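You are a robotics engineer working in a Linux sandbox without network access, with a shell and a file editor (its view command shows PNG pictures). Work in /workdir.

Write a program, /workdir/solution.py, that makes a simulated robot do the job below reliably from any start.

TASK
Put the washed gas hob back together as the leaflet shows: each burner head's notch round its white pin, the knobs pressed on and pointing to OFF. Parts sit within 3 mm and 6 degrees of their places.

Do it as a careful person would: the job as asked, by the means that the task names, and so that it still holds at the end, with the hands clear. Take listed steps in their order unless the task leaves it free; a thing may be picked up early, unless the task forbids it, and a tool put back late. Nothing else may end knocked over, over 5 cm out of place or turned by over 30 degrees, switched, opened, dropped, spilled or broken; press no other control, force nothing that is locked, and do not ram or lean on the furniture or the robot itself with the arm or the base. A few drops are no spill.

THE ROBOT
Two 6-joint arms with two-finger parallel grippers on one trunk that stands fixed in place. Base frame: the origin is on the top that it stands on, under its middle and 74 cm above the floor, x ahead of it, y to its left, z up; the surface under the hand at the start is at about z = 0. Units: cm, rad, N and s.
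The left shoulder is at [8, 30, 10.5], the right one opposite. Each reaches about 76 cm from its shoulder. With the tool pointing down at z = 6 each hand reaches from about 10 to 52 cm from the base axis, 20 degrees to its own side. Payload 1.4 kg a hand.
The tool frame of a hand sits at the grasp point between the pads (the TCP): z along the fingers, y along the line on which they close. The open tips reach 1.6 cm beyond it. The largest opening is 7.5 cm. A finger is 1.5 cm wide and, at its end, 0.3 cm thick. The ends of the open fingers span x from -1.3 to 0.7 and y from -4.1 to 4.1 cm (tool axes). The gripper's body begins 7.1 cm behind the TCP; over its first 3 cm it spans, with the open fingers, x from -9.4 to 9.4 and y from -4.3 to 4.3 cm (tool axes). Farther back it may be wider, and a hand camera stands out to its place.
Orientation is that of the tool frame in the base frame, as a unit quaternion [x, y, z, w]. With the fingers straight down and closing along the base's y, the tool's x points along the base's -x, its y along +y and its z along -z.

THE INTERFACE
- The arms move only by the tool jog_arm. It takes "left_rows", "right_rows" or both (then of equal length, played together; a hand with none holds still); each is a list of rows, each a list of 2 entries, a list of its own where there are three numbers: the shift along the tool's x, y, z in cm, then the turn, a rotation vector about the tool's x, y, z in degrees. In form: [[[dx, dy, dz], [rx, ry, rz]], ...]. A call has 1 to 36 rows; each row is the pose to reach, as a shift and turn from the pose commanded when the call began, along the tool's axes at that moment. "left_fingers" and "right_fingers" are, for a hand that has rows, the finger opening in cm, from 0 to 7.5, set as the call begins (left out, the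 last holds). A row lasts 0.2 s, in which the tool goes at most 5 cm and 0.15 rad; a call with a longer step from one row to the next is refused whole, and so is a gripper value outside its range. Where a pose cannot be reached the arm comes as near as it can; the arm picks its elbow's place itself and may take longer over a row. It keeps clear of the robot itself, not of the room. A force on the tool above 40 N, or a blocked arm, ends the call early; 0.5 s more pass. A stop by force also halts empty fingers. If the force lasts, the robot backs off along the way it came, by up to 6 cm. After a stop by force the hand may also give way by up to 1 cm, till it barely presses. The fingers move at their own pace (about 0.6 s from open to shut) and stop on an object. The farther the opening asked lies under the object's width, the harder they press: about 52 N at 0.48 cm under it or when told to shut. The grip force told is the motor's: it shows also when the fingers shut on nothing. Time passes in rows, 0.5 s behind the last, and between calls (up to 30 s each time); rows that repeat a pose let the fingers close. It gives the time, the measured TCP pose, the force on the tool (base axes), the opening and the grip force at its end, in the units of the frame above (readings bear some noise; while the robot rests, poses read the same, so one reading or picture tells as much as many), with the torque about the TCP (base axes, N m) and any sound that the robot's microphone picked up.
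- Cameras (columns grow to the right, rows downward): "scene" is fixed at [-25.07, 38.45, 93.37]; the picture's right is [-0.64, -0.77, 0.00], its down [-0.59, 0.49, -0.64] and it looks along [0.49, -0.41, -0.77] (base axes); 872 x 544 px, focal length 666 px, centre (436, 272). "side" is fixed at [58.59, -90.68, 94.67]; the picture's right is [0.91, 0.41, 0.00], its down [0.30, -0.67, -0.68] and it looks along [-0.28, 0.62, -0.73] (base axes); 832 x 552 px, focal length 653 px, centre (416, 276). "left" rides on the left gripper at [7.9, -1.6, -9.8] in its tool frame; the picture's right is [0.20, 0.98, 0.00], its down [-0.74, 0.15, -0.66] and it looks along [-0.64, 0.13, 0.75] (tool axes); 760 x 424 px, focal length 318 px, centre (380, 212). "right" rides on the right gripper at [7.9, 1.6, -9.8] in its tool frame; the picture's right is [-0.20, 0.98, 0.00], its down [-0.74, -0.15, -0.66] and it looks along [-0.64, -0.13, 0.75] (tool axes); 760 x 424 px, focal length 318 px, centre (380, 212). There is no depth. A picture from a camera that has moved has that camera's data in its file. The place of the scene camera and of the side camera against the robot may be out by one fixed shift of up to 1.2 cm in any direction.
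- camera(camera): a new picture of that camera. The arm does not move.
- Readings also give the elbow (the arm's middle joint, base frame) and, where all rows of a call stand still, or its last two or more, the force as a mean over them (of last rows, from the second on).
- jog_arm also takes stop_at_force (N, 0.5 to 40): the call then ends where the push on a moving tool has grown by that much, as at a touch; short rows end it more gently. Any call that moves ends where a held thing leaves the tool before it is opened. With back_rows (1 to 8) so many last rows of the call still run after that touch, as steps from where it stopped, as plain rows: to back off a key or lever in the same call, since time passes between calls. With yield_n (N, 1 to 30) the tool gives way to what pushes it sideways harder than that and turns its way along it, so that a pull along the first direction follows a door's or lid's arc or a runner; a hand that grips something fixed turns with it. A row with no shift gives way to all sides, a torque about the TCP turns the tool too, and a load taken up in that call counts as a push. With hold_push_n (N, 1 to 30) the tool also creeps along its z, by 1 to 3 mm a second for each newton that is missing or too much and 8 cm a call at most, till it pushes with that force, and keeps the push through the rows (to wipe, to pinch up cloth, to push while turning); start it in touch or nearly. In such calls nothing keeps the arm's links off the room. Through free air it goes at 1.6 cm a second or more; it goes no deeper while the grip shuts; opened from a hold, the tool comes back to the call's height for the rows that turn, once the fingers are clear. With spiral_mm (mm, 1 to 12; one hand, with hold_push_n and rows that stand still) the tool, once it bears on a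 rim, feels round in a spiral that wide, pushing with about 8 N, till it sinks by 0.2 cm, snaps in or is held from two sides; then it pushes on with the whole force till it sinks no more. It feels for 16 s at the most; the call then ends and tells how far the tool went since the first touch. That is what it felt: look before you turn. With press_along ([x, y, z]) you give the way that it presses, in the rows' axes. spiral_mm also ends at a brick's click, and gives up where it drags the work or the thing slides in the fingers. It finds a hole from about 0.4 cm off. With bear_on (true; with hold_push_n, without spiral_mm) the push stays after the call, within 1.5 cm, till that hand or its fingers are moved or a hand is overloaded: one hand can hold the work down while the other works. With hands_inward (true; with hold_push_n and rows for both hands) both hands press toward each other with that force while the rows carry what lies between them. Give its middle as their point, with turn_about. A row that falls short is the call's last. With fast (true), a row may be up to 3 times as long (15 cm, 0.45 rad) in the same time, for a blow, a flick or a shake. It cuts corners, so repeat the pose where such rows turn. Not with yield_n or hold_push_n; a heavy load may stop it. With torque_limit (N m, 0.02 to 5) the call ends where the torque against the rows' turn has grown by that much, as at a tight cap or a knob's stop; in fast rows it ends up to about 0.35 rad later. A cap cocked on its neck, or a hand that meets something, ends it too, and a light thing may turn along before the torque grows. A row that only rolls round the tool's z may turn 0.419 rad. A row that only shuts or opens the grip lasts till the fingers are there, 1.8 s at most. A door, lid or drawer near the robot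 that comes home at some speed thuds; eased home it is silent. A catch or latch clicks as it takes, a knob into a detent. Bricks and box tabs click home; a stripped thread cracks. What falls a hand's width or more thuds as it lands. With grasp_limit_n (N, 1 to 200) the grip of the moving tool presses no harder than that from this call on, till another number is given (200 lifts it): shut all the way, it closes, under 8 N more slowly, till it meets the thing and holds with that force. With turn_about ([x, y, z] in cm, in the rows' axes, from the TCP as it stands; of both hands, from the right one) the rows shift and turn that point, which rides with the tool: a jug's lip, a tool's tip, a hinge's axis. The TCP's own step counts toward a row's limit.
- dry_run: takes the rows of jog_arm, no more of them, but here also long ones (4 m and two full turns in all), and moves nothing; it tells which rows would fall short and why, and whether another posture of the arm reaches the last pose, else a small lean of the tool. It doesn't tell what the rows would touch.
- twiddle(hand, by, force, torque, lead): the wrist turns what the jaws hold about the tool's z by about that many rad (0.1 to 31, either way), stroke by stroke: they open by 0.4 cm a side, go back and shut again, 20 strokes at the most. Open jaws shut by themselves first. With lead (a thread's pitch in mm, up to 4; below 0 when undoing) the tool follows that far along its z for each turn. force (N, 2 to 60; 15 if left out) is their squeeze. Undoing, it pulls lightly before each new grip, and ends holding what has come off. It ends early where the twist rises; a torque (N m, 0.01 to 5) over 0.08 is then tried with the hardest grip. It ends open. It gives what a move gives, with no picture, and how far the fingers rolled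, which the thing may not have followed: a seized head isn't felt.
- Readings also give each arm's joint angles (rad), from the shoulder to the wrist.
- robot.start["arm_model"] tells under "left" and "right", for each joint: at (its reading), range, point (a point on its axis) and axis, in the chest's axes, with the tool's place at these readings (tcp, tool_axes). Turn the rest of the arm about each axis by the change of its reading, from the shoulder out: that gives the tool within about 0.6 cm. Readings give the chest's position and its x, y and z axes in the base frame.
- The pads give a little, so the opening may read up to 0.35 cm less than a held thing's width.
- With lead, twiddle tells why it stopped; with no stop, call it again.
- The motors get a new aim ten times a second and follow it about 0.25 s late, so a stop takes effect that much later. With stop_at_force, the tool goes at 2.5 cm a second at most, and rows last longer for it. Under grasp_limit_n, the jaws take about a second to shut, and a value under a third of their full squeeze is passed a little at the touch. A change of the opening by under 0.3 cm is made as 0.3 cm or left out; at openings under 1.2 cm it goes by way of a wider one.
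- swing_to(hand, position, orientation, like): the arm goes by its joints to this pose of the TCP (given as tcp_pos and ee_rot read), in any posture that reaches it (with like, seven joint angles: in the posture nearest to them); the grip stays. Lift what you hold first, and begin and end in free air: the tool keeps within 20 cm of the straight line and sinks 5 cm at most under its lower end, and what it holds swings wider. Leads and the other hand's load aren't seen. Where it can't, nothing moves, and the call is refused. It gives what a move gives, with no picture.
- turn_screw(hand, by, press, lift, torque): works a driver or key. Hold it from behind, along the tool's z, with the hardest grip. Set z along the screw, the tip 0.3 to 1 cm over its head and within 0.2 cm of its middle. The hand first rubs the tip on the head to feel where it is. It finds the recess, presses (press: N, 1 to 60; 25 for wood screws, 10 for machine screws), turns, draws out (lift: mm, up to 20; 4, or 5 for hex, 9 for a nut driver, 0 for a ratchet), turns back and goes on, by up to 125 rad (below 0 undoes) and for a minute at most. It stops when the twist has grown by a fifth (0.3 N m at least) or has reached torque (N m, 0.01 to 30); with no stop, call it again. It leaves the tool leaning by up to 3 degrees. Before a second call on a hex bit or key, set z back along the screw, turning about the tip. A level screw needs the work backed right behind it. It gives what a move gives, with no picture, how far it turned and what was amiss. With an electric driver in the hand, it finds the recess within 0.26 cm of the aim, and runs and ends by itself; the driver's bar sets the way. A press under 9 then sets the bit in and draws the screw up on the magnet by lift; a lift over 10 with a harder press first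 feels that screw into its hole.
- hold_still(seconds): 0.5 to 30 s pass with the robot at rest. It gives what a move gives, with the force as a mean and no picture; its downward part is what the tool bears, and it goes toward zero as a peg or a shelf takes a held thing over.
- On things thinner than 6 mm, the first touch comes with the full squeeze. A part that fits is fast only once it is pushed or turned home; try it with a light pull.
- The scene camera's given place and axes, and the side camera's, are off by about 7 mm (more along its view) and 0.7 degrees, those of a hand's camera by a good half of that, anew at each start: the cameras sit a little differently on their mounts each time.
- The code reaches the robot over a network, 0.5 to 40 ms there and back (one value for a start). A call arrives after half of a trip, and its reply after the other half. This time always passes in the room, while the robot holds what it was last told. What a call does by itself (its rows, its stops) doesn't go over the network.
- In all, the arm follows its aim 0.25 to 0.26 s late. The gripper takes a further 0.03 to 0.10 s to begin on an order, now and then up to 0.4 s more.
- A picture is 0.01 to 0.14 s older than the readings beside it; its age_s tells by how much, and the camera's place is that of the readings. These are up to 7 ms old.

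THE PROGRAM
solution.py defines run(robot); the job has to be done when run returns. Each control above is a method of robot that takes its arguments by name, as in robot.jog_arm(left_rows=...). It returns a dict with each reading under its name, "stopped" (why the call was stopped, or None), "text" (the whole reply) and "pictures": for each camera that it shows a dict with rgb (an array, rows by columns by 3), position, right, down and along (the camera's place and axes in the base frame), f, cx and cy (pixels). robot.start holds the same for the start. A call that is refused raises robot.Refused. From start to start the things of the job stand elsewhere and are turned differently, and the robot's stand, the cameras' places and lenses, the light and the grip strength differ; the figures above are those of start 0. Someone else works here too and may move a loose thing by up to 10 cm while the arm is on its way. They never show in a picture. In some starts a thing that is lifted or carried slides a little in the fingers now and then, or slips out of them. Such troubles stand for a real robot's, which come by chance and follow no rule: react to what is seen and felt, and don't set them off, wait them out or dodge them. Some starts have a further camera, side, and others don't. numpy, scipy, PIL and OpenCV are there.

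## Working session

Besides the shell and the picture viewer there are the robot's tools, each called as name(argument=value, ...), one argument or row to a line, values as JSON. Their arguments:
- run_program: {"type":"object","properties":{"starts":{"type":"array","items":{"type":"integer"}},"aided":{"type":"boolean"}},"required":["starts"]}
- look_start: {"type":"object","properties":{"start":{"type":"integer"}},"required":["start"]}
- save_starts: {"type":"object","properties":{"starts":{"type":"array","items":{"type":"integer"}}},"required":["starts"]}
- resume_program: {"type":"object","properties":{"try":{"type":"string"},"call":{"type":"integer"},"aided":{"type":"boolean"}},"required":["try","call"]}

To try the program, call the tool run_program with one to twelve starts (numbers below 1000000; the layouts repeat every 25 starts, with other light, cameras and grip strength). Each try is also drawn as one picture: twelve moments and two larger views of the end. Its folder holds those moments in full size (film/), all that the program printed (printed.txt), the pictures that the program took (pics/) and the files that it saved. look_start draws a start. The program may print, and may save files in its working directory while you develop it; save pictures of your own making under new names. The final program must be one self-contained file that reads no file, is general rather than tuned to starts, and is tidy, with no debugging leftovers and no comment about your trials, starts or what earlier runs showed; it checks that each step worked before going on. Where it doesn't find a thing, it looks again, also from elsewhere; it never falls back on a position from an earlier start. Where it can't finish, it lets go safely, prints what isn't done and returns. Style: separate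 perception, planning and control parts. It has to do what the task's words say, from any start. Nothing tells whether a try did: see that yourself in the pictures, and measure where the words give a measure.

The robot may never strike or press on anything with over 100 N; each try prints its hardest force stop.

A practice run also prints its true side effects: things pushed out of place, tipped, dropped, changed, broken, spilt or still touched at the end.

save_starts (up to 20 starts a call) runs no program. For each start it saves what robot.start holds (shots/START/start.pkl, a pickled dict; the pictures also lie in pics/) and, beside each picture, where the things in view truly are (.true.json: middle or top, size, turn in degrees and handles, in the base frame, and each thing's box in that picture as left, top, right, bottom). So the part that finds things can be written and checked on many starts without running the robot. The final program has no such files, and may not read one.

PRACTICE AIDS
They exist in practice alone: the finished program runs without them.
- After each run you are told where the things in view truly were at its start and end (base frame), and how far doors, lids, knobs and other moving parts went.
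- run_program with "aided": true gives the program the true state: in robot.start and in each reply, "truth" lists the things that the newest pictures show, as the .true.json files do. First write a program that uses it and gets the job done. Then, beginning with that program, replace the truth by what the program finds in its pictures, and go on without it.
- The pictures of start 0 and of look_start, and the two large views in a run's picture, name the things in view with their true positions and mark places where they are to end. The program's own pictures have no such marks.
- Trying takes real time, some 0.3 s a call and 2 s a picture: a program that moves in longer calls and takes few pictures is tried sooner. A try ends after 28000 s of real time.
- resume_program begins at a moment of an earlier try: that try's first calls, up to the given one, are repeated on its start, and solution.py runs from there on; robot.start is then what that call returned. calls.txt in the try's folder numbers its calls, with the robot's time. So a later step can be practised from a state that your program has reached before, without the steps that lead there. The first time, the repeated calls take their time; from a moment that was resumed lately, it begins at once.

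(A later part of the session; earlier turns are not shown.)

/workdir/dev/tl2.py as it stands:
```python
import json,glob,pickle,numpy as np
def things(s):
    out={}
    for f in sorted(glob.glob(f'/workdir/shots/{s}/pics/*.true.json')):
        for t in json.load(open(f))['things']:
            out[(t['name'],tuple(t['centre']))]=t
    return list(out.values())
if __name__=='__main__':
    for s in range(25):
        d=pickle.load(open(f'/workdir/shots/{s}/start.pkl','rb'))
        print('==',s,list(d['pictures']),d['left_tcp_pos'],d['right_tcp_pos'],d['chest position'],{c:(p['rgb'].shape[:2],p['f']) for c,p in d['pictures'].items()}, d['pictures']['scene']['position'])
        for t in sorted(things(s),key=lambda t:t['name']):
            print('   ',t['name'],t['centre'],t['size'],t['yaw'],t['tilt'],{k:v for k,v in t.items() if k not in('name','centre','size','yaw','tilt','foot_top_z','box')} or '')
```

View /tmp/a.png

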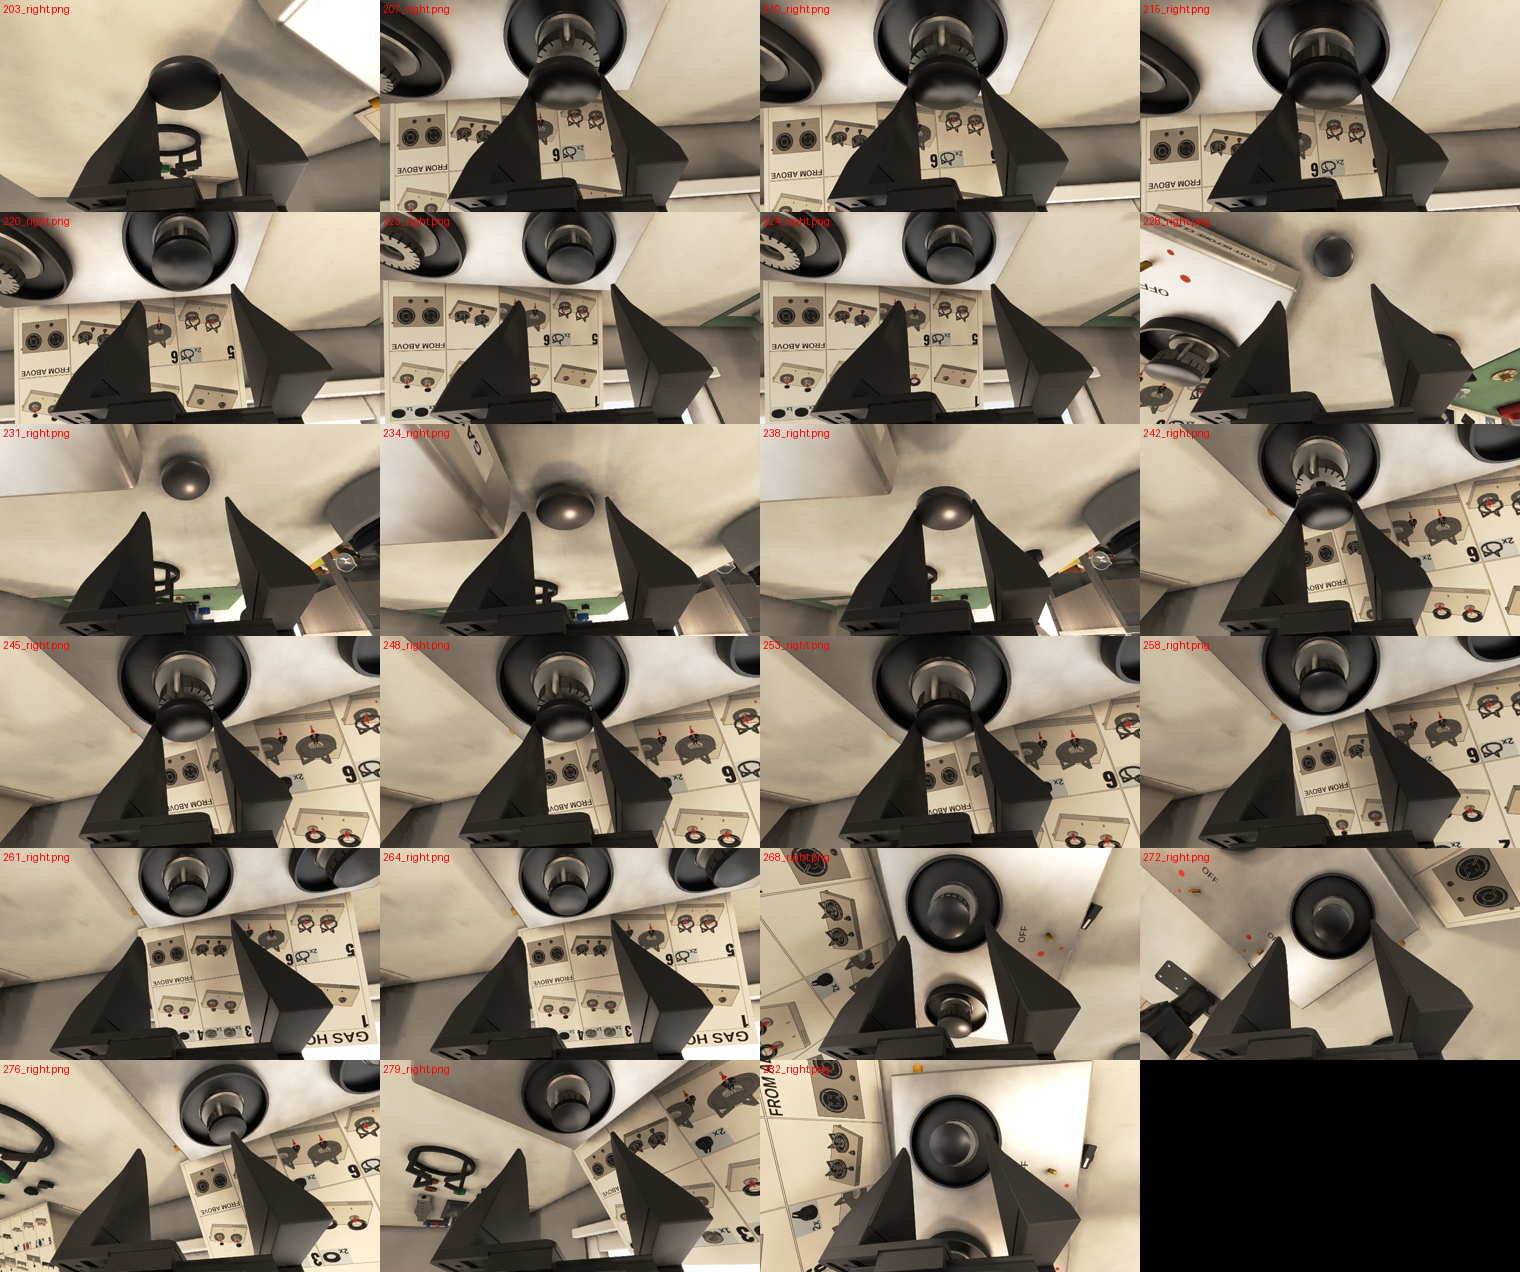

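```bash
cd /workdir/dev; cat p3_fit.py p6_scene.py
```

```text
# ======================================================================================
# Perception: fitting shapes to pictures
# ======================================================================================

SHARP = 11  # pixels to the cm from which fine details, such as a head's notch and slots, can be told apart


class View:
    """One picture. Poses called `seen` are in its camera's frame (right, down, along)."""

    BORDER = 90

    def __init__(self, picture):
        self.owner, self.wobble = None, np.r_[[0.02] * 3, [rad(0.03)] * 3]
        self.rgb = np.ascontiguousarray(picture["rgb"], np.uint8)
        self.grey = self.rgb[..., 1:3].mean(2, dtype=np.float32)
        self.f = float(picture["f"])
        self.centre = np.array([picture["cx"], picture["cy"]], float) - 0.5
        axes = np.c_[picture["right"], picture["down"], picture["along"]]
        self.told = pose(picture["position"], Rotation.from_matrix(axes).as_matrix())
        self.size = np.array(self.grey.shape[::-1])
        self.blockers, self.layers = [], {}

    def place(self, errors):
        """The camera's pose, given the errors of its owner."""
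        return self.told @ from_twist(errors) if len(errors) else self.told

    def pinned(self, camera):
        """The same view, with its camera's pose taken as known."""
        view = View.__new__(View)
        view.__dict__.update(self.__dict__, owner=None, told=camera, wobble=np.full(6, 1e-4))
        return view

    def pixels(self, points):
        return self.f * points[..., :2] / np.maximum(points[..., 2:], 1e-3) + self.centre

    def rays(self, pixels):
        return np.c_[(pixels - self.centre) / self.f, np.ones(len(pixels))]

    def inside(self, pixels, margin=2):
        return np.all((pixels > margin) & (pixels < self.size - 1 - margin), axis=-1)

    def read(self, pixels, image=None):
        grid = np.asarray(pixels, np.float32).reshape(len(pixels), -1, 2)
        image = self.grey if image is None else image
        values = cv2.remap(image, grid, None, cv2.INTER_LINEAR, borderMode=cv2.BORDER_REPLICATE)
        return values.reshape(pixels.shape[:-1] + image.shape[2:]).astype(np.float32)

    def layer(self, sector):
        """A bordered map of the edges that get brighter towards one of 16 directions; from 16 on, of either sign."""
        if sector not in self.layers:
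            smooth, level = cv2.GaussianBlur(self.grey, (0, 0), 1.0), cv2.blur(self.grey, (9, 9)) + 30
            gx, gy = (cv2.Sobel(smooth, cv2.CV_32F, *d, ksize=3) / (4 * level) for d in ((1, 0), (0, 1)))
            size = np.hypot(gx, gy) + 1e-6
            facing = (gx * np.cos(sector * np.pi / 8) + gy * np.sin(sector * np.pi / 8)) / size
            layer = (np.abs(facing) if sector >= 16 else np.maximum(facing, 0)) ** 8 * np.minimum(size / 0.12, 1)
            layer = cv2.dilate(layer.astype(np.float32), cv2.getStructuringElement(cv2.MORPH_ELLIPSE, (5, 5)))
            self.layers[sector] = np.pad((255 * cv2.GaussianBlur(layer, (0, 0), 1.25)).astype(np.uint8), self.BORDER)
        return self.layers[sector]

    def in_sight(self, points, others=()):
        """Which of these points are in the picture and hidden by nothing that is known."""
        clear = (points[:, 2] > 1) & self.inside(self.pixels(points))
        for shape, seen in list(self.blockers) + list(others):
            if clear.any():
                clear[clear] = shape.entry(seen, np.zeros(3), points[clear]) > 0.999
        return clear


class Edges:
    """The edge samples of a shape that a view should show.

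    Of a dark shape only the outline counts, and from close by its "rim", its "spigot" and an inner wall's "lip" and
    "floor". From close by, a "rounded" edge counts only as an outline, and a "skirt" may be brighter than its shadow.
    """

    def __init__(self, view, shape, seen, others=(), tags=None):
        rows = shape.edges(inv(seen)[:3, 3])
        index = np.arange(len(rows))
        if tags is not None:
            index = index[np.isin(rows[:, 9], shape.numbers(tags))]
        points = apply(seen, rows[index, :3])
        index = index[shape.entry(seen, np.zeros(3), points) > 0.999]
        self.view, self.shape = view, shape
        self._take(rows, index, seen)
        if len(index):
            covered = [np.isfinite(shape.entry(seen, np.zeros(3), view.rays(self.at + s * self.normal), 0.0))
                       for s in (-2.0, 2.0)]
            outward = covered[0].astype(int) - covered[1]
            sharp = view.f >= SHARP * apply(seen, self.points)[:, 2]
            if shape.dark:
                sign = np.where(self.sign == 0, outward, self.sign)
                bright = sign * self.turned * ~(sharp & self.tagged("skirt"))
                rows[index, 6:9] = bright[:, None] * np.cross(rows[index, 3:6], self.sight)
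                facing = (unit(self.points[:, :2]) * self.sight[:, :2]).sum(1)
                wall = sharp & (facing > 0.1) & ((facing < 0.55) | self.tagged("floor"))
                outline = (sign != 0) | sharp & self.tagged("rim", "spigot")
                index = index[np.where(self.tagged("lip", "floor"), wall, outline)]
            else:
                index = index[(outward != 0) | ~(sharp & self.tagged("rounded"))]
            self._take(rows, index, seen)
        self.total = len(index)
        points = apply(seen, self.points)
        clear = view.in_sight(points, others)
        for s in (-2.5, 2.5):
            beside = view.rays(self.at + s * self.normal) * points[:, 2:]
            clear &= view.in_sight(beside, others)
        self._take(rows, index[clear], seen)

    def _take(self, rows, index, seen):
        self.index, self.points, self.tag = index, rows[index, :3], rows[index, 9].astype(int)
        tangents, bright = rows[index, 3:6], rows[index, 6:9]
        self.at = self.project(seen)
        along = unit(self.view.pixels(apply(seen, self.points + 0.01 * tangents)) - self.at)
        self.normal = np.c_[along[:, 1], -along[:, 0]]
        self.sight = unit(self.points - inv(seen)[:3, 3])

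        def side(direction):
            moved = self.view.pixels(apply(seen, self.points + 0.01 * direction)) - self.at
            return np.sign((moved * self.normal).sum(1).round(6))

        self.sign, self.turned = side(bright), side(np.cross(tangents, self.sight))

    def tagged(self, *tags):
        return np.isin(self.tag, self.shape.numbers(tags))

    def project(self, seen):
        return self.view.pixels(apply(seen, self.points))

    def measure(self, reach):
        """Finds for each sample the likeliest edge within `reach` pixels along its normal."""
        count = len(self.at)
        self.found, self.strength = self.at.copy(), np.zeros(count)
        if not count:
            return self
        steps = np.arange(-reach - 1.5, reach + 1.6, 0.5)
        tangent = np.c_[-self.normal[:, 1], self.normal[:, 0]]
        line = self.at[:, None] + steps[:, None] * self.normal[:, None]
        profile = sum(self.view.read(line + s * tangent[:, None]) for s in (-1.2, -0.4, 0.4, 1.2)) / 4
        low, high, steps = profile[:, :-4], profile[:, 4:], steps[2:-2]
        slope = (high - low + profile[:, 3:-1] - profile[:, 1:-3]) / 2
        level = (high + low).mean(1, keepdims=True) / 2 + 30
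        slope = np.where(self.sign[:, None] == 0, np.abs(slope), slope * self.sign[:, None]) / level
        left, mid, right = slope[:, :-2], slope[:, 1:-1], slope[:, 2:]
        peak = (mid >= left) & (mid > right) & (mid > 0.02)
        merit = peak * np.sqrt(np.abs(mid)) * np.exp(-0.5 * (steps[1:-1] / reach) ** 2)
        row, best = np.arange(count), merit.argmax(1)
        a, b, c = left[row, best], mid[row, best], right[row, best]
        offset = steps[1:-1][best] + 0.25 * np.clip((a - c) / (a - 2 * b + c - 1e-9), -1, 1)
        self.found = self.at + offset[:, None] * self.normal
        self.strength = peak[row, best] * np.clip(b / 0.12, 0, 1)
        return self

    def misfit(self, seen):
        return ((self.project(seen) - self.found) * self.normal).sum(1)

    def agreement(self, tolerance=1.0):
        """Per sample, from 0 to 1: how well an edge lies where it should."""
        error = ((self.at - self.found) * self.normal).sum(1)
        return self.strength * np.exp(-0.5 * (error / tolerance) ** 2)


class Target:
    """A shape in a view, whose pose there is a function of the unknowns of a fit."""

    def __init__(self, view, shape, seen, others=None, tags=None):
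        self.view, self.shape, self.seen, self.tags = view, shape, seen, tags
        self.others = others or (lambda x: ())

    def edges(self, x):
        return Edges(self.view, self.shape, self.seen(x), self.others(x), self.tags)


class Fit:
    """Adjusts unknowns, each zero give or take its `spread`, till the targets' edges lie on the pictures'."""

    NOISE = 0.7

    def __init__(self, targets, spread, start=None, reaches=(6, 4, 3, 2, 2)):
        prior = np.diag(1 / np.asarray(spread, float) ** 2)
        x = np.zeros(len(prior)) if start is None else np.array(start, float)
        info = prior
        for reach in reaches:
            edges = [target.edges(x).measure(reach) for target in targets]
            for scale in (reach / 2, reach / 3, reach / 4):
                info, pull = prior.copy(), prior @ x
                for target, e in zip(targets, edges):
                    error = e.misfit(target.seen(x))
                    slopes = np.array([e.misfit(target.seen(x + h)) - error for h in 1e-4 * np.eye(len(x))]) / 1e-4
                    weight = e.strength / (1 + (error / scale) ** 2) ** 2 / max(self.NOISE, reach / 3) ** 2
                    info += (slopes * weight) @ slopes.T
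                    pull += (slopes * weight) @ error
                x = x - np.linalg.solve(info, pull)
        self.x, self.covariance = x, np.linalg.inv(info)
        self.edges = [target.edges(x).measure(2) for target in targets]
        agreement = np.concatenate([e.agreement() for e in self.edges])
        self.count = len(agreement)
        self.shown = self.count / max(1, sum(e.total for e in self.edges))
        faint = np.concatenate([e.shape.dark & (e.sign == 0) for e in self.edges])
        self.score = agreement.sum() / (np.where(faint, agreement, 1).sum() + 3)

    def merit(self):
        return self.score - 0.002 * self.x @ self.x


def best_shift(edges, reach):
    """The shift in the picture, of up to `reach` pixels, that lays the most samples on edges like theirs.

    Gives the shift and the share of the samples that it lays well.
    """
    view, reach = edges[0].view, min(int(reach), View.BORDER)
    at, normal, sign = (np.concatenate([getattr(e, name) for e in edges]) for name in ("at", "normal", "sign"))
    heading = np.arctan2(normal[:, 1], normal[:, 0]) + np.pi * (sign < 0)
    sectors = np.round(heading / (np.pi / 8)).astype(int) % np.where(sign == 0, 8, 16) + 16 * (sign == 0)
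    v, u = np.mgrid[-reach:reach + 1, -reach:reach + 1]
    total = np.zeros(u.shape, np.float32)
    for sector, (left, top) in zip(sectors, np.round(at).astype(int) + View.BORDER - reach):
        total += view.layer(sector)[top:top + len(u), left:left + len(u)]
    best = (total * (1 - 0.15 * (u * u + v * v) / reach ** 2)).argmax()
    return np.array([u.flat[best], v.flat[best]], float), total.flat[best] / 255 / (len(at) + 3)


class HandView(View):
    """A picture of a hand's camera, which is placed by the arm's joints."""

    def __init__(self, picture, hand):
        super().__init__(picture)
        self.owner, self.wobble = hand.side, np.r_[[0.1] * 3, [rad(0.3)] * 3]
        self.arm, self.q, self.mount, self.opening = hand.nominal, hand.q, hand.mount, hand.opening

    def place(self, errors):
        return self.arm.erring(errors).tool(self.q) @ self.mount

    def fingers(self, mount):
        return [(shape, inv(mount) @ pose((0, sign * self.opening / 2, 0))) for sign, shape in FINGERS.items()]


def fit_mount(views):
    """Where a hand's camera truly sits in the tool's frame, from the fingers' outlines; None if they don't show."""
    told = views[0].mount

    def target(view, k):
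        return Target(view.pinned(told), view.fingers(told)[k][0], lambda x: view.fingers(told @ from_twist(x))[k][1])

    targets = [target(view, k) for view in views for k in (0, 1)]
    for each in targets:
        each.view.blockers = []
    fits = [Fit(targets, [0.4] * 3 + [rad(0.3)] * 3, (*start, 0, 0, 0, 0), (10, 6, 3, 2, 2))
            for start in itertools.product((-0.4, 0, 0.4), repeat=2)]
    best = max(fits, key=lambda fit: fit.score)
    return told @ from_twist(best.x) if best.score > 0.6 else None


def measure(view, kind, expected, across, angle, hiding=()):
    """Fits a part that is about at `expected` in the camera's frame, give or take these spreads.

    Its surroundings hide the same pieces of it wherever the fit takes it, so that it gains nothing by sinking.
    """
    pinned, hiding = view.pinned(inv(expected)), [(shape, inv(expected) @ T) for shape, T in hiding]
    turned = np.diff(kind.shape.slots[:2]) * (0, 1, -1) if kind.family == "head" else [0]
    parts = [Thing(Estimate(), kind).guess(flat(0, 0, 0, yaw), across, angle, across, angle) for yaw in turned]
    return max((Sighting(pinned, part, around=[(shape, inv(part.pose) @ T) for shape, T in hiding]) for part in parts),
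               key=Sighting.merit)


def measure_seated(view, kind, expected, hiding):
    """Fits a part that should sit in its seat. It takes clear signs to find that it doesn't."""
    snug = measure(view, kind, expected, 0.08, rad(1.2), hiding)
    free = measure(view, kind, expected, 0.4, rad(6), hiding)
    return free if free.outdoes(snug) else snug


def plausible(sighting, least=0.66):
    """Whether what was fitted looks like that kind of part, in outline and in colour."""
    kind, tone = sighting.thing.kind, sighting.tone()
    sharp, upright = sighting.resolution >= SHARP, tilt_of(sighting.pose) < TOPPLED
    if kind.family == "head":
        low, high = 0.42 if upright and not sharp else 0.28, 1.5
    else:
        low, high = 0, 0.85 if sharp or kind is RING else 0.55
    unmarked = kind is KNOB and upright and sighting.agreement("mark") < 0.3
    mirroring, score = kind.family == "cap" and sharp and not upright, sighting.score
    if sighting.thing.astray:
        score = min(score, sighting.support() + (0.15 if mirroring else 0.03))
    return (score > least and sighting.shown > 0.4 and low < tone.mean() < high and tone.max() < 1.4 * tone.min()
            and not unmarked)


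class Scene:
    """All that is known of the table: the hob, the parts that lie about and the parts that are in place."""

    def __init__(self):
        self.estimate, self.hands = Estimate(), {}
        self.hob, self.loose, self.placed, self.views = None, [], [], []
        self.doubts, self.fallen = [], set()
        self.leaflet, self.leaflet_score = Shape([leaflet_room((-35, 35))]), 0.0

    def add_hand(self, hand):
< truncated lines 299-312 >
...v(view.mount))]
        else:
            view = View(picture)
            view.owner = name
            if not len(self.estimate.index(name)):
                self.estimate.enter(name, np.zeros(6), [0.9, 0.9, 1.1] + [rad(0.6)] * 3)
        world = inv(self.camera(view))
        view.blockers += [(MAST, world)]
        view.blockers += [(self.arm(hand).body(hand.q, whole=side != name), world) for side, hand in self.hands.items()]
        return view

    def keep(self, view):
        """Keeps a view, to tell later where the table is bare."""
        view.layers.clear()
        self.views = self.views[-24:] + [view]

    def assembly(self):
        """The shapes of the hob and of what is in place on it, with their poses."""
        return [(shape, self.hob.pose @ T) for shape, T in [(HOB.shape, np.eye(4)), *self.placed]] if self.hob else []

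    def things(self, without=None, doubtful=True):
        """The shapes on the table with their poses."""
        things = [(part.shape, part.pose) for part in self.loose
                  if part is not without and (doubtful or not part.doubtful)]
        return things + ([] if without is self.hob else self.assembly())

    def surroundings(self):
        """The shapes of the tall things behind and beside the hob, with their poses."""
        return [(shape, self.hob.pose) for shape in (self.leaflet, NEIGHBOURS, WALL)]

    def hiding(self, view, without=None):
        """What may hide something in a view, with poses in the camera's frame."""
        world, hand = inv(self.camera(view)), self.hands.get(view.owner)
        things = [(shape, world @ T) for shape, T in self.things(without, doubtful=False)]
        if hand and hand.load and without is not hand:
            things.append((hand.load.shape, inv(view.mount) @ hand.held))
        return things

    def find_hob(self, view):
        """Searches a whole view for the hob, and keeps it if it fits well."""
        for T in Plan(view, self.camera(view), 0.4).hobs():
            hob = Thing(self.estimate, HOB).guess(T, 3.0, rad(4))
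            sighting = Sighting(view, hob, start=None if view.owner in self.hands else T)
            if sighting.score > 0.68 and sighting.shown > 0.4 and sighting.agreement("cup") > 0.6:
                sighting.accept()
                self.hob = hob
                return
            self.estimate.forget(hob)

    def find_leaflet(self, view):
        """Looks for the leaflet behind the hob. Till it is found, room is left for it wherever it may stand."""
        foot, hiding = inv(self.camera(view)) @ self.hob.pose @ flat(15, 0, -HOB_TOP), self.hiding(view)
        target = Target(view, LEAFLET, lambda x: foot @ flat(*x), lambda x: hiding)
        fits = [Fit([target], (2, 10, 0.3, rad(3)), (x, y, 0.2, rad(yaw)), (9, 6, 4, 3, 2, 2))
                for x in (-1.2, 0.8) for y in range(-14, 15, 2) for yaw in (-2, 2)]
        best = max(fits, key=lambda fit: fit.score)
        if best.score > max(0.82, self.leaflet_score) and best.shown > 0.8:
            x, y, _, yaw = best.x
            self.leaflet, self.leaflet_score = Shape([leaflet_room((-22.5, 22.5), 15 + x, y, yaw)]), best.score

    def sight_hob(self, view, hiding=()):
        """Finds the hob in a view, learning from it how that camera errs. None if it doesn't show well."""
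        sighting = Sighting(view, self.hob, self.placed, hiding=self.hiding(view, self.hob) + list(hiding))
        least, count = (0.45, 25) if sighting.doubt < 0.5 else (0.58, 36)
        if sighting.score < max(least, count / (sighting.fit.count + 1)) or sighting.surprise > 7:
            return None
        sighting.accept()
        return sighting

    def on_table(self, points):
        """Which of these points are where a loose part can lie: on the table, but not under the hob or the leaflet."""
        x, y, _ = apply(inv(self.hob.pose), points).T
        beside_hob = (x < -HOB_HALF[0] - 1) | (np.abs(y) > HOB_HALF[1] + 1)
        return beside_hob & (x > TABLE_FRONT) & (x < WALL_AT - 1) & (np.abs(y) < TABLE_SIDE + 10)

    def search(self, view, kinds):
        """Looks for parts of these kinds all over the table in a view, and adds them to the loose ones."""
        camera = self.camera(view)
        plan, hiding = Plan(view, camera, 0.25), [(shape, inv(camera) @ T) for shape, T in self.assembly()]
        for kind in kinds if plan.grid.size else ():
            peaks = plan.peaks(plan.circles(kind.circles, kind.shape.dark), 0.55, 40)
            spots = np.array([(*at, kind.height / 2) for _, at in peaks]).reshape(-1, 3)
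            for at in spots[self.on_table(spots) & view.in_sight(apply(inv(camera), spots), hiding)][:5]:
                part = Thing(self.estimate, kind)
                sighting = examine(view, part, flat(*at[:2]), hiding)
                self.estimate.forget(part)
                if plausible(sighting):
                    self._note(part, sighting)

    def search_astray(self, view, kind, near):
        """Looks for a part that may lie anyhow, on the table or on the hob, within two hands' widths of a place."""
        camera, hiding, perch = self.camera(view), self.hiding(view), self.perch(view, kind)
        if perch is not None:
            return self.add(kind, perch, astray=True)
        spots = np.array([(x, y, z) for x in range(-20, 21, 5) for y in range(-20, 21, 5) for z in (0, 5, 7.5)
                          if np.hypot(x, y) < 23]) + (*near[:2], 0)
        outside = (np.abs(apply(inv(self.hob.pose), spots)[:, :2]) - HOB_HALF).max(1)
        usable = np.where(spots[:, 2] > 0, outside < 1, self.on_table(spots) | (np.abs(outside) <= 1))
        usable &= view.in_sight(apply(inv(camera), spots + UP))
        poses = [shifted(T, spot) for spot, askew in zip(spots[usable], outside[usable] < 2 * kind.radius)
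                 for T in fallen_poses(kind, askew)]
        tried = [T[:3, 3] for shape, T in self.things(doubtful=False) if shape is kind.shape] * 4
        fresh = (T for T in likely_poses(view, camera, kind, poses, 3.6)
                 if sum(norm(T[:3, 3] - at) < 2.5 for at in tried) < 4)
        for T in itertools.islice(fresh, 16):
            tried.append(T[:3, 3])
            part = Thing(self.estimate, kind, astray=True)
            sighting = examine(view, part, T, hiding)
            self.estimate.forget(part)
            if plausible(sighting, 0.6) and self.rests(kind, sighting.pose) and self.is_solid(view, sighting):
                self._note(part, sighting, 0.06 * np.exp(-np.square(norm(T[:2, 3] - near[:2]) / 12)))

    def rests(self, kind, T):
        """Whether a part at T would lie on something, within nothing, and no more askew than it can."""
        points = apply(T, kind.shape.samples[:, :3])
        things = self.things(doubtful=False)
        gap = min(shape.distance(place, points).min() for shape, place in things)
        twins = [place for shape, place in things if shape is kind.shape and norm((place - T)[:3, 3]) < 1.5]
        behind = min(shape.distance(place, points).min() for shape, place in self.surroundings())
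        steady = gap < 1.5 or np.abs(tilt_of(T) - rad([0, *kind.topples])).min() < rad(12)
        return (-1.2 < min(gap, points[:, 2].min()) < 2.2 and behind > -1.5 and steady and not twins
                and apply(inv(self.hob.pose), T[:3, 3])[0] > TABLE_FRONT)

    def is_solid(self, view, sighting):
        """Whether a find has no burner going through it, and hides the known edges that are behind it."""
        kind, agreement = sighting.thing.kind, []
        things = [(shape, inv(self.camera(view)) @ T) for shape, T in self.assembly()]
        *at, z = apply(inv(things[0][1]) @ sighting.seen, kind.waist)
        top = CUP_TOP if kind.family == "head" else CAP_SEAT + CAP_BOTTOM
        if kind.radius < 5 and z < top - 0.1 and norm(np.subtract(list(BURNERS.values()), at)).min() < 2:
            return False
        for shape, seen in things:
            edges = Edges(view, shape, seen, [other for other in things if other[1] is not seen]).measure(2)
            hidden = kind.shape.entry(sighting.seen, np.zeros(3), apply(seen, edges.points), 0.25) < 1.02
            agreement += edges.agreement()[hidden].tolist()
        return sum(agreement) < 0.4 * (len(agreement) + 6)

    def perch(self, view, kind, without=None):
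        """The pose of a cap that is seen to lie on its head, or None. The dark ring hides it from a wider search."""
        if kind not in CAP_PLACES:
            return None
        expected = inv(self.camera(view)) @ self.hob.pose @ CAP_PLACES[kind]
        if view.f < SHARP * expected[2, 3] or not view.in_sight(expected[None, :3, 3])[0]:
            return None
        sighting = measure_seated(view, kind, expected, self.hiding(view, without))
        if sighting.merit() > 0.5 and sighting.shown > 0.6 and self.is_solid(view, sighting):
            return self.camera(view) @ sighting.seen
        return None

    def _note(self, part, sighting, bonus=0.0):
        """Keeps a find, unless a better one has its place."""
        T = sighting.pose
        part.merit = sighting.score * min(1, sighting.shown / 0.8) ** 0.5 - 0.5 / sighting.resolution + bonus
        part.merit -= 0.06 * sum(kind is part.kind and norm(T[:3, 3] - at) < 4 for kind, at in self.doubts)
        part.astray = part.astray and not part.lies_flat(T)
        rivals = [other for other in self.loose
                  if norm((other.pose - T)[:2, 3]) < 0.7 * (other.kind.radius + part.kind.radius)]
        if all(part.merit > other.merit for other in rivals):
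            for other in rivals:
                self.remove(other)
            self.loose.append(part.near(T, 1.0))

    def add(self, kind, T, astray=False):
        """Notes a part that the robot itself has left at T."""
        part = Thing(self.estimate, kind, astray).near(T, 1.0)
        part.merit = 1.0
        self.loose.append(part)
        return part

    def remove(self, part):
        self.loose.remove(part)
        self.estimate.forget(part)

    def dismiss(self, part):
        """Drops a find that wasn't borne out. The same find counts for less the next time."""
        self.doubts.append((part.kind, part.pose[:3, 3]))
        self.remove(part)

    def parts(self, kind, merit=0.0):
        """The finds of a kind, the surest first, but before them any big one that lies on the hob."""
        return sorted((part for part in self.loose if part.kind is kind and part.merit > merit),
                      key=lambda part: -part.merit - (kind.radius > 5 and part.pose[2, 3] > HOB_TOP - 1))

    def sight_part(self, view, part):
        """Finds a loose part from close by, where it was or near it. None if it isn't there."""
        if part.astray and not part.examined and self.sight_hob(view):
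            perch = self.perch(view, part.kind, part)
            if perch is not None:
                part.guess(perch, 0.1, height=0.1, tilt=rad(1.5)).examined = True
        hiding, before = self.hiding(view, part), part.pose
        sighting = Sighting(view, part, hiding=hiding) if part.examined else None
        if not (sighting and sighting.score > (0.55 if sighting.shown > 0.3 else 0.72) and sighting.surprise < 4.5):
            part.near(before, 1.0)
            rough = max((Sighting(view, part, hiding=hiding, tags=tags) for tags in (ROUND_TAGS, None)),
                        key=Sighting.merit)
            sighting = examine(view, part, self._likeliest(view, part, rough.pose, hiding), hiding)
            if part.astray and part.lies_flat(sighting.pose):
                part.astray = False
                sighting = examine(view, part, sighting.pose, hiding)
            least = 0.74 if part.astray and part.kind is KNOB else 0.6
            if not plausible(sighting, least) or part.astray and not self.is_solid(view, sighting):
                part.near(before, 1.0)
                return None
        sighting.accept()
        part.merit = max(part.merit, sighting.score)
        part.examined |= sighting.resolution >= (SHARP if part.kind.radius < 5 else 0.7 * SHARP)
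        return sighting

    def _likeliest(self, view, part, T, hiding):
        """The pose T, unless a part of this kind has had a fall and this one turns out to lie in another way."""
        kind = part.kind
        if kind not in self.fallen or not kind.topples:
            return T
        part.astray, (x, y, z) = True, apply(T, kind.waist)
        poses = [shifted(each, (x, y, z - 1 if z > 4 else 0)) for each in fallen_poses(kind, False)]
        options = [T, poses[0], poses[-1]] + likely_poses(view, self.camera(view), kind, poses[1:-1], 1.5)[:4]
        return max((examine(view, part, option, hiding) for option in options), key=Sighting.merit).pose

    def sight_load(self, view):
        """The pose in the tool's frame of the part that the view's hand holds, or None if it isn't there."""
        hand = self.hands[view.owner]
        expected, hiding = inv(view.mount) @ hand.held, self.hiding(view, hand)
        sighting = measure(view, hand.load, expected, 0.15, rad(2.5), hiding)
        for across, angle, unless in ((0.4, rad(4), 0.65), (0.5, rad(12), 0.52)):
            if sighting.score < unless:
                wider = measure(view, hand.load, expected, across, angle, hiding)
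                sighting = wider if wider.outdoes(sighting) else sighting
        return view.mount @ sighting.seen if sighting.score > 0.38 else None

    def sight_turn(self, view, kind, place):
        """By how much a head under its cap is turned from its place on the hob; None if its slots don't show."""
        hob = self.sight_hob(view)
        if hob is None:
            return None
        world = inv(hob.seen @ place)
        around = [(shape, world @ T) for shape, T in self.hiding(view) if shape is not kind.shape]
        head = Thing(Estimate(), kind).guess(np.eye(4), 0.1, rad(3), 0.05, rad(1))
        best = max((Sighting(view.pinned(world), head, around=around, start=flat(0, 0, 0, rad(yaw)))
                    for yaw in (0, -5, 5)), key=lambda each: each.agreement("slot") - abs(yaw_of(each.pose)))
        return yaw_of(best.pose) if best.agreement("slot") > 0.5 else None

    def is_bare(self, at, radius):
        """Whether one of the views of the table shows it bare all over this circle."""
        grid = np.stack(np.meshgrid(*[np.arange(-radius, radius, 0.4)] * 2, [0.0]), -1)[:, :, 0]
        within = norm(grid) < radius
        for view in self.views:
            points = apply(inv(self.camera(view)), grid + (*at[:2], 0))
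            if view.in_sight(points[within]).mean() > 0.97 and view.f / points[..., 2].max() > 3:
                colours = np.log(view.read(view.pixels(points), view.rgb) + 30)
                detail = cv2.GaussianBlur(colours, (0, 0), 0.8) - cv2.GaussianBlur(colours, (0, 0), 3)
                if np.abs(detail[within]).max() < 0.1 and np.ptp(np.median(colours[within], axis=0)) < 0.35:
                    return True
        return False
```

```bash
cd /workdir/dev; cat rv.py lib.py
```

```text
from lib import *
KN={k.name:k for k in KINDS}
class Run:
    def __init__(s,name):
        s.dir=f"/workdir/runs/{name}"; s.log,s.snaps=pickle.load(open(s.dir+'/log.pkl','rb'))
        s.files=[f for f in sorted(glob.glob(s.dir+'/pics/*.png'),key=lambda f:int(os.path.basename(f).split('_')[0])) if not os.path.basename(f).startswith('000')]
        s.files=s.files[len(s.files)-len(s.snaps):]
    def view(s,p):
        sn=s.snaps[p-1]; v=View(loadpic(s.files[p-1])); h=sn['hand']
        if h: v.mount=h['mount']; v.blockers=[(shape,inv(h['mount'])@pose((0,sign*h['opening']/2,0))) for sign,shape in FINGERS.items()]+[(PALM,inv(h['mount']))]
        return v,sn
    def draw(s,p,extra=(),k=2,gamma=.7,hob=True):
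        v,sn=s.view(p); h=sn['hand']; W=inv(sn['camera']); items=list(extra)
        if h and h['load']: items.append((KN[h['load']].shape,inv(h['mount'])@h['held']))
        if hob and p<len(s.snaps) and sn['hob'] is not None:
            items+=[(HOB.shape,W@sn['hob'])]+[(KN[n].shape,W@sn['hob']@T) for n,T in sn['placed']]
        return overlay(v,[Edges(v,sh,T,[i for i in items if i[0] is not sh or i[1] is not T]).measure(2) for sh,T in items],k,gamma=gamma)
if __name__=='__main__':
    r=Run(sys.argv[1]); mode=sys.argv[2]; ps=list(map(int,sys.argv[3:]))
    if mode=='raw': crops([r.view(p)[0].rgb.astype(np.uint8)[::-1,::-1] for p in ps],cols=2)
    else: crops([r.draw(p,hob=mode=='hob')[::-1,::-1] for p in ps],cols=1)
class _Robot:
    class Refused(Exception): pass
def restore(name,p):
    """The job as it was when picture p had just been taken, and that view."""
    r=Run(name); snaps=pickle.load(open(r.dir+'/snaps.pkl','rb')) if os.path.exists(r.dir+'/snaps.pkl') else r.snaps
    sn=snaps[p-1]; S=sn['state']; rob=_Robot(); rob.start=start(int(name.split('start')[1])%25); j=Job(rob); sc=j.scene; things=[]
    for t in S['things']:
        T=Thing(sc.estimate,KN.get(t['kind'],HOB)); vars(T).update({k:v for k,v in t.items() if k!='kind'}); things.append(T)
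    sc.hob,sc.loose=things[0],things[1:]; sc.estimate.mean=S['mean'].copy(); sc.estimate.covariance=S['cov'].copy()
    sc.estimate.owners=[o if isinstance(o,str) else things[o] if o>=0 else None for o in S['owners']]
    for s in sc.hands:
        if len(sc.estimate.index(s))==9:
            E=sc.estimate; E.mean=np.r_[E.mean,0,0]; E.covariance=block_diag(E.covariance,np.eye(2)*float(os.environ.get('TILT',1e-5))**2); E.owners+=[s,s]
    if 'leaflet' in S: sc.leaflet=Shape([Block(S['leaflet'])])
    sc.placed=[(KN[n].shape,T) for n,T in sn['placed']]
    for s,h in S['hands'].items():
        H=sc.hands[s]; vars(H).update(h); H.load=KN.get(h['load'])
        if h['hold']: H.hold=Hold.__new__(Hold); vars(H.hold).update(h['hold'])
    j.open_seats=[s for s in j.open_seats if s.name in S['open']]; j.busy=sc.hands.get(S['busy']); j.truth=sn['truth']
    return j,sc.view(sn['name'],loadpic(r.files[p-1]))
def show(v,*sightings,k=1,flip=True):
    im=overlay(v,[e for s in sightings for e in s.fit.edges],k,gamma=.7); return im[::-1,::-1] if flip else im
import json,pickle,glob,sys,os,time
PARTS=sorted(glob.glob('/workdir/dev/p[0-9]*_*.py'))
for _f in PARTS: exec(compile(open(_f).read(),_f,'exec'))
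from dv import loadpic,crops,zoom,overlay
from tl2 import things as true_things
np.set_printoptions(suppress=True,linewidth=200,precision=2)
def start(n): return pickle.load(open(f'/workdir/shots/{n}/start.pkl','rb'))
NAMES={'spill ring':(RING,0),'pan support':(SUPPORT,45),'hob knob':(KNOB,90),'large burner head':(HEADS['large'],-90),'small burner head':(HEADS['small'],-90),'large burner cap':(CAPS['large'],0),'small burner cap':(CAPS['small'],0)}
def true_parts(ts):
    out=[]
    for t in ts:
        if t['name'] in NAMES:
            k,dy=NAMES[t['name']]; c=t['centre']
            if not any(k is k2 and np.hypot(T[0,3]-c[0],T[1,3]-c[1])<1 for k2,T in out): out.append((k,flat(c[0],c[1],0,rad(t['yaw']+dy))))
    return out
```

```bash
cd /workdir/dev; sed -n '/^class Thing/,$p' p5_map.py | sed -n '1,175p'; sed -n '/^def cap_shape/,/^def /p' p2_models.py; sed -n '/^def head_shape/,/^def /p' p2_models.py; grep -n "CAP" p2_models.py
```

```text
class Thing:
    """The hob or a part. Its numbers in the estimate are its place and how it is turned from its first guess.

    A part that has gone `astray` may lie at any height and askew; any other lies flat on the table.
    """

    def __init__(self, estimate, kind, astray=False):
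        self.estimate, self.kind, self.shape, self.astray = estimate, kind, kind.shape, astray
        self.axes, self.merit, self.examined = np.eye(3), 0.0, False

    def place(self, v):
        return pose(v[:3], self.axes @ turn(v[3:]))

    @property
    def pose(self):
        return self.place(self.estimate.of(self))

    @property
    def doubtful(self):
        """Whether it is an unconfirmed find of the kind that is often mistaken."""
        return self.astray and not self.examined and self.merit < 1

    @property
    def toppled(self):
        return bool(self.kind.topples) and tilt_of(self.pose) > TOPPLED

    def guess(self, T, across, yaw=rad(10), height=0.02, tilt=rad(0.2)):
        """Forgets what was known of its place: it is at T, give or take these spreads."""
        self.axes = T[:3, :3]
        self.estimate.enter(self, np.r_[T[:3, 3], 0, 0, 0],
                            [across, across, height, tilt, tilt, yaw if self.kind.period else 1e-3])
        return self

    def defer(self):
        """Lets other finds of its kind go first. Before its next turn, the table and the part are looked at afresh."""
        self.merit, self.examined = 0.5, False

    def lies_flat(self, T):
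        return abs(T[2, 3]) < 0.7 and tilt_of(T) < rad(8 if self.kind.radius < 5 else 3)

    def near(self, T, across):
        """A part lies about at T."""
        if self.astray:
            lowest = apply(T, self.shape.samples[:, :3])[:, 2].min()
            if lowest < 0.6:
                return self.guess(shifted(T, -lowest * UP), across, height=0.35, tilt=rad(12))
            return self.guess(T, across, height=1.2, tilt=rad(12))
        height, tilt = (0.12, 0.3) if self.kind.radius < 5 else (0.4, 0.6)
        return self.guess(flat(*T[:2, 3], 0, yaw_of(T)), across, height=height, tilt=rad(tilt))


class Sighting:
    """A thing fitted to a view, within what the estimate allows.

    `riders` are shapes fixed to the thing, each with its pose on it; they are fitted along with it.
    Shapes `around` it are given likewise, but only hide it.
    `hiding` are shapes that may stand in the way, each with its pose in the camera's frame.
    The fit sets out from the pose `start` if there is one; if not, the thing is searched for.
    """

    GOOD = 0.74

    def __init__(self, view, thing, riders=(), around=(), hiding=(), tags=None, start=None):
        self.view, self.thing, estimate = view, thing, thing.estimate
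        camera, own = estimate.index(view.owner), estimate.index(thing)
        self.index = np.r_[camera, own]
        mean = np.r_[estimate.mean[self.index], np.zeros(6)]

        def seen(v):
            return inv(view.place(v[:len(camera)]) @ from_twist(v[-6:])) @ thing.place(v[len(camera):-6])

        expected = seen(mean)
        slopes = np.array([twist(inv(expected) @ seen(mean + h)) for h in 1e-5 * np.eye(len(mean))]).T / 1e-5
        prior = block_diag(estimate.covariance[np.ix_(self.index, self.index)], np.diag(view.wobble ** 2))
        self.slopes, self.root = slopes[:, :-6], np.linalg.cholesky(slopes @ prior @ slopes.T)
        self.doubt = np.linalg.norm(self.root[:3], 2)
        self.at = lambda x: expected @ from_twist(self.root @ x)
        group = [(thing.shape, np.eye(4))] + list(riders)
        self.targets = [self._target(member, group + list(around), list(hiding), tags) for member in group]
        if start is None:
            self.fit = self._search()
        else:
            start = inv(view.place(mean[:len(camera)])) @ start
            self.fit = Fit(self.targets, np.ones(6), np.linalg.solve(self.root, twist(inv(expected) @ start)))
        self.seen, self.score, self.shown = self.at(self.fit.x), self.fit.score, self.fit.shown
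        self.surprise = norm(self.fit.x)

    def _target(self, member, group, hiding, tags):
        def others(x):
            return [(other[0], self.at(x) @ other[1]) for other in group if other is not member] + hiding

        return Target(self.view, member[0], lambda x: self.at(x) @ member[1], others, tags)

    def _search(self):
        """Fits from the expected pose and then from others, each first shifted about in the picture."""
        draws, fits = np.random.default_rng(0).normal(0, 1.3, (12, 6)), []
        for start in np.r_[np.zeros((1, 6)), draws]:
            edges = [target.edges(start) for target in self.targets]
            if sum(len(e.at) for e in edges) < 8:
                return Fit(self.targets, np.ones(6), start, reaches=(2,)) if not fits else max(fits, key=Fit.merit)
            at = [np.concatenate([e.project(target.seen(start + h)) for target, e in zip(self.targets, edges)])
                  for h in np.r_[np.zeros((1, 6)), 0.01 * np.eye(6)]]
            moves = (np.array(at[1:]) - at[0]) / 0.01
            shifts = moves.mean(1)
            warp = np.sqrt(np.square(moves - shifts[:, None]).sum((0, 2)).mean())
            shift = best_shift(edges, max(3 * np.linalg.norm(shifts, 2), 4) + norm(start @ shifts))[0]
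            start = start + shifts @ np.linalg.solve(shifts.T @ shifts + np.eye(2), shift)
            fits.append(Fit(self.targets, np.ones(6), start, (9, 6, 4, 3, 2, 2) if warp > 3 else (5, 3, 2, 2)))
            if fits[-1].score > self.GOOD or len(fits) > 2 + 2 * warp:
                break
        return max(fits, key=Fit.merit)

    def agreement(self, *tags):
        """How well the thing's edges of these tags are borne out."""
        edges = self.fit.edges[0]
        chosen = edges.tagged(*tags)
        return edges.agreement()[chosen].sum() / (chosen.sum() + 1)

    def outdoes(self, other):
        """Whether it is clearly the better fit, in the share and in the number of edge samples that are borne out."""
        own, others = (each.fit.edges[0].agreement().sum() for each in (self, other))
        return self.score > other.score + 0.06 and own > 1.08 * others

    def shows(self, *tags):
        """Whether enough of these edges should be in the picture to judge by."""
        return self.fit.edges[0].tagged(*tags).sum() > 7

    def merit(self):
        """The score, with extra weight on the details that tell how the thing is turned and which side is up."""
        merit = self.score + self.agreement("mark", "notch") / 4
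        merit += self.shows("spigot") * (self.agreement("spigot") - 0.45) / 3
        facing = unit(inv(self.seen)[:3, 3])[2]
        if self.thing.kind.family == "cap" and abs(facing) > 0.2:
            merit -= 0.3 * (self.is_smooth(CAP_RIM if facing > 0 else CAP_BOTTOM) != (facing > 0))
        return merit

    def is_smooth(self, z):
        """Whether the thing's face at this height shows no dark line, such as a spigot casts."""
        around, radii = turns(2, rad(range(0, 360, 6)))[:, 0], np.arange(0.2, self.thing.kind.radius - 0.9, 0.1)
        points = apply(self.seen, np.concatenate([r * around for r in radii]) + z * UP)
        points = points[self.view.in_sight(points, self.targets[0].others(self.fit.x))]
        level = np.log(self.view.grey + 20)
        dip = cv2.GaussianBlur(level, (0, 0), 2) - cv2.GaussianBlur(level, (0, 0), 0.8)
        return not len(points) or np.quantile(self.view.read(self.view.pixels(points), dip), 0.99) < 0.125

    def support(self):
        """Like the score, but edges that fall on one another in the picture count once."""
        edges = self.fit.edges[0]
        firm = (edges.sign != 0) | (not edges.shape.dark)
        cells = np.round(edges.at[firm] / max(3, 0.4 * self.resolution)) @ (1, 1e4)
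        _, cell, counts = np.unique(cells, return_inverse=True, return_counts=True)
        return (edges.agreement()[firm] / counts[cell]).sum() / (len(counts) + 1)

    def accept(self):
        """Lets the estimate learn from this sighting."""
        estimate = self.thing.estimate
        gain = np.linalg.solve(self.root, self.slopes @ estimate.covariance[self.index]).T
        estimate.mean = estimate.mean + gain @ self.fit.x
        estimate.covariance = estimate.covariance + gain @ (self.fit.covariance - np.eye(6)) @ gain.T

    @property
    def resolution(self):
        """Pixels to the cm."""
        return self.view.f / self.seen[2, 3]

    def tone(self):
        """The colour of the thing's top, as a share of that of the bare ground round it."""
        kind, hiding = self.thing.kind, self.targets[0].others(self.fit.x)
        around = turns(2, rad(range(0, 360, 9)))[:, 0]
        face = kind.face[0] * around + kind.face[1] * UP
        ground = np.concatenate([(kind.radius + gap + 2 * self.thing.astray) * around for gap in (1.3, 2.1, 2.9)])
        colours = []
        for points, others in ((face, hiding), (ground, [*hiding, (kind.shape, self.seen)])):
            points = apply(self.seen, points)
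            points = points[self.view.in_sight(points, others)]
def cap_shape(radius, spigot):
    shape = Shape(dark=True)
    shape.solids.append(Tube(radius, CAP_BOTTOM, CAP_RIM))
    shape.spigot(spigot, CAP_BOTTOM)
    shape.circle(radius, CAP_BOTTOM, 56, tag="skirt")
    shape.circle(radius, CAP_RIM, 56, tag="rim")
    shape.limb(radius, CAP_BOTTOM, CAP_RIM, 2)
    return shape


def head_shape(radius, recess, spigot, notch, first_slot):
def head_shape(radius, recess, spigot, notch, first_slot):
    """`notch` is half the angle that the notch spans, `first_slot` the angle from it to the nearest flame slot."""
    shape, floor = Shape(), 1.66
    shape.slots = np.linspace(first_slot, 2 * np.pi - first_slot, 19)
    shape.solids += [Tube(radius, HEAD_BOTTOM, HEAD_TOP, recess), Tube(radius, HEAD_BOTTOM, floor)]
    shape.spigot(spigot, HEAD_BOTTOM)
    shape.circle(radius, HEAD_BOTTOM, 40, gap=notch)
    shape.limb(radius, HEAD_BOTTOM, HEAD_TOP, 4)
    shape.circle(recess, HEAD_TOP, 28, tag="recess")
    shape.circle(0.487, 1.8, 14, bright=1, tag="dot")
    for a in (shape.slots[1:] + shape.slots[:-1]) / 2:
        shape.line((radius, -0.15, HEAD_TOP), (radius, 0.15, HEAD_TOP), 2, T=flat(0, 0, 0, a))
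    for s in (1, -1):
        for a in shape.slots:
            T = flat(0, 0, 0, a)
            shape.line((radius - 0.3, s * 0.08, HEAD_TOP), (radius - 0.05, s * 0.08, HEAD_TOP), 1, (0, s, 0), "slot", T)
            shape.line((radius, s * 0.08, HEAD_TOP - 0.55), (radius, s * 0.08, HEAD_TOP - 0.2), 1, (0, s, 0), "slot", T)
        shape.line((radius - 0.85, 0, HEAD_TOP), (radius - 0.05, 0, HEAD_TOP), 4, tag="notch",
                   T=flat(0, 0, 0, s * notch))
    shape.line((radius - 0.9, -0.3, HEAD_TOP), (radius - 0.9, 0.3, HEAD_TOP), 4, tag="notch")
    return shape


def leaflet_shape():
18:CAP_BOTTOM, CAP_RIM, CAP_SEAT = 0.645, 1.31, 3.07
104:    shape.solids.append(Tube(radius, CAP_BOTTOM, CAP_RIM))
105:    shape.spigot(spigot, CAP_BOTTOM)
106:    shape.circle(radius, CAP_BOTTOM, 56, tag="skirt")
107:    shape.circle(radius, CAP_RIM, 56, tag="rim")
108:    shape.limb(radius, CAP_BOTTOM, CAP_RIM, 2)
192:                [(radius, CAP_BOTTOM - 0.2, CAP_RIM, 1)], (radius - 0.6, CAP_RIM), (90, 180))
209:CAPS = {"large": cap_kind("large", 1.6, 2.9, 1.5), "small": cap_kind("small", 0.9, 2.3, 0.9)}
210:CAP_PLACES = {CAPS[size]: flat(*at, CAP_SEAT) for size, at in BURNERS.items()}
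214:KINDS = [RING, *HEADS.values(), *CAPS.values(), SUPPORT, KNOB]
```

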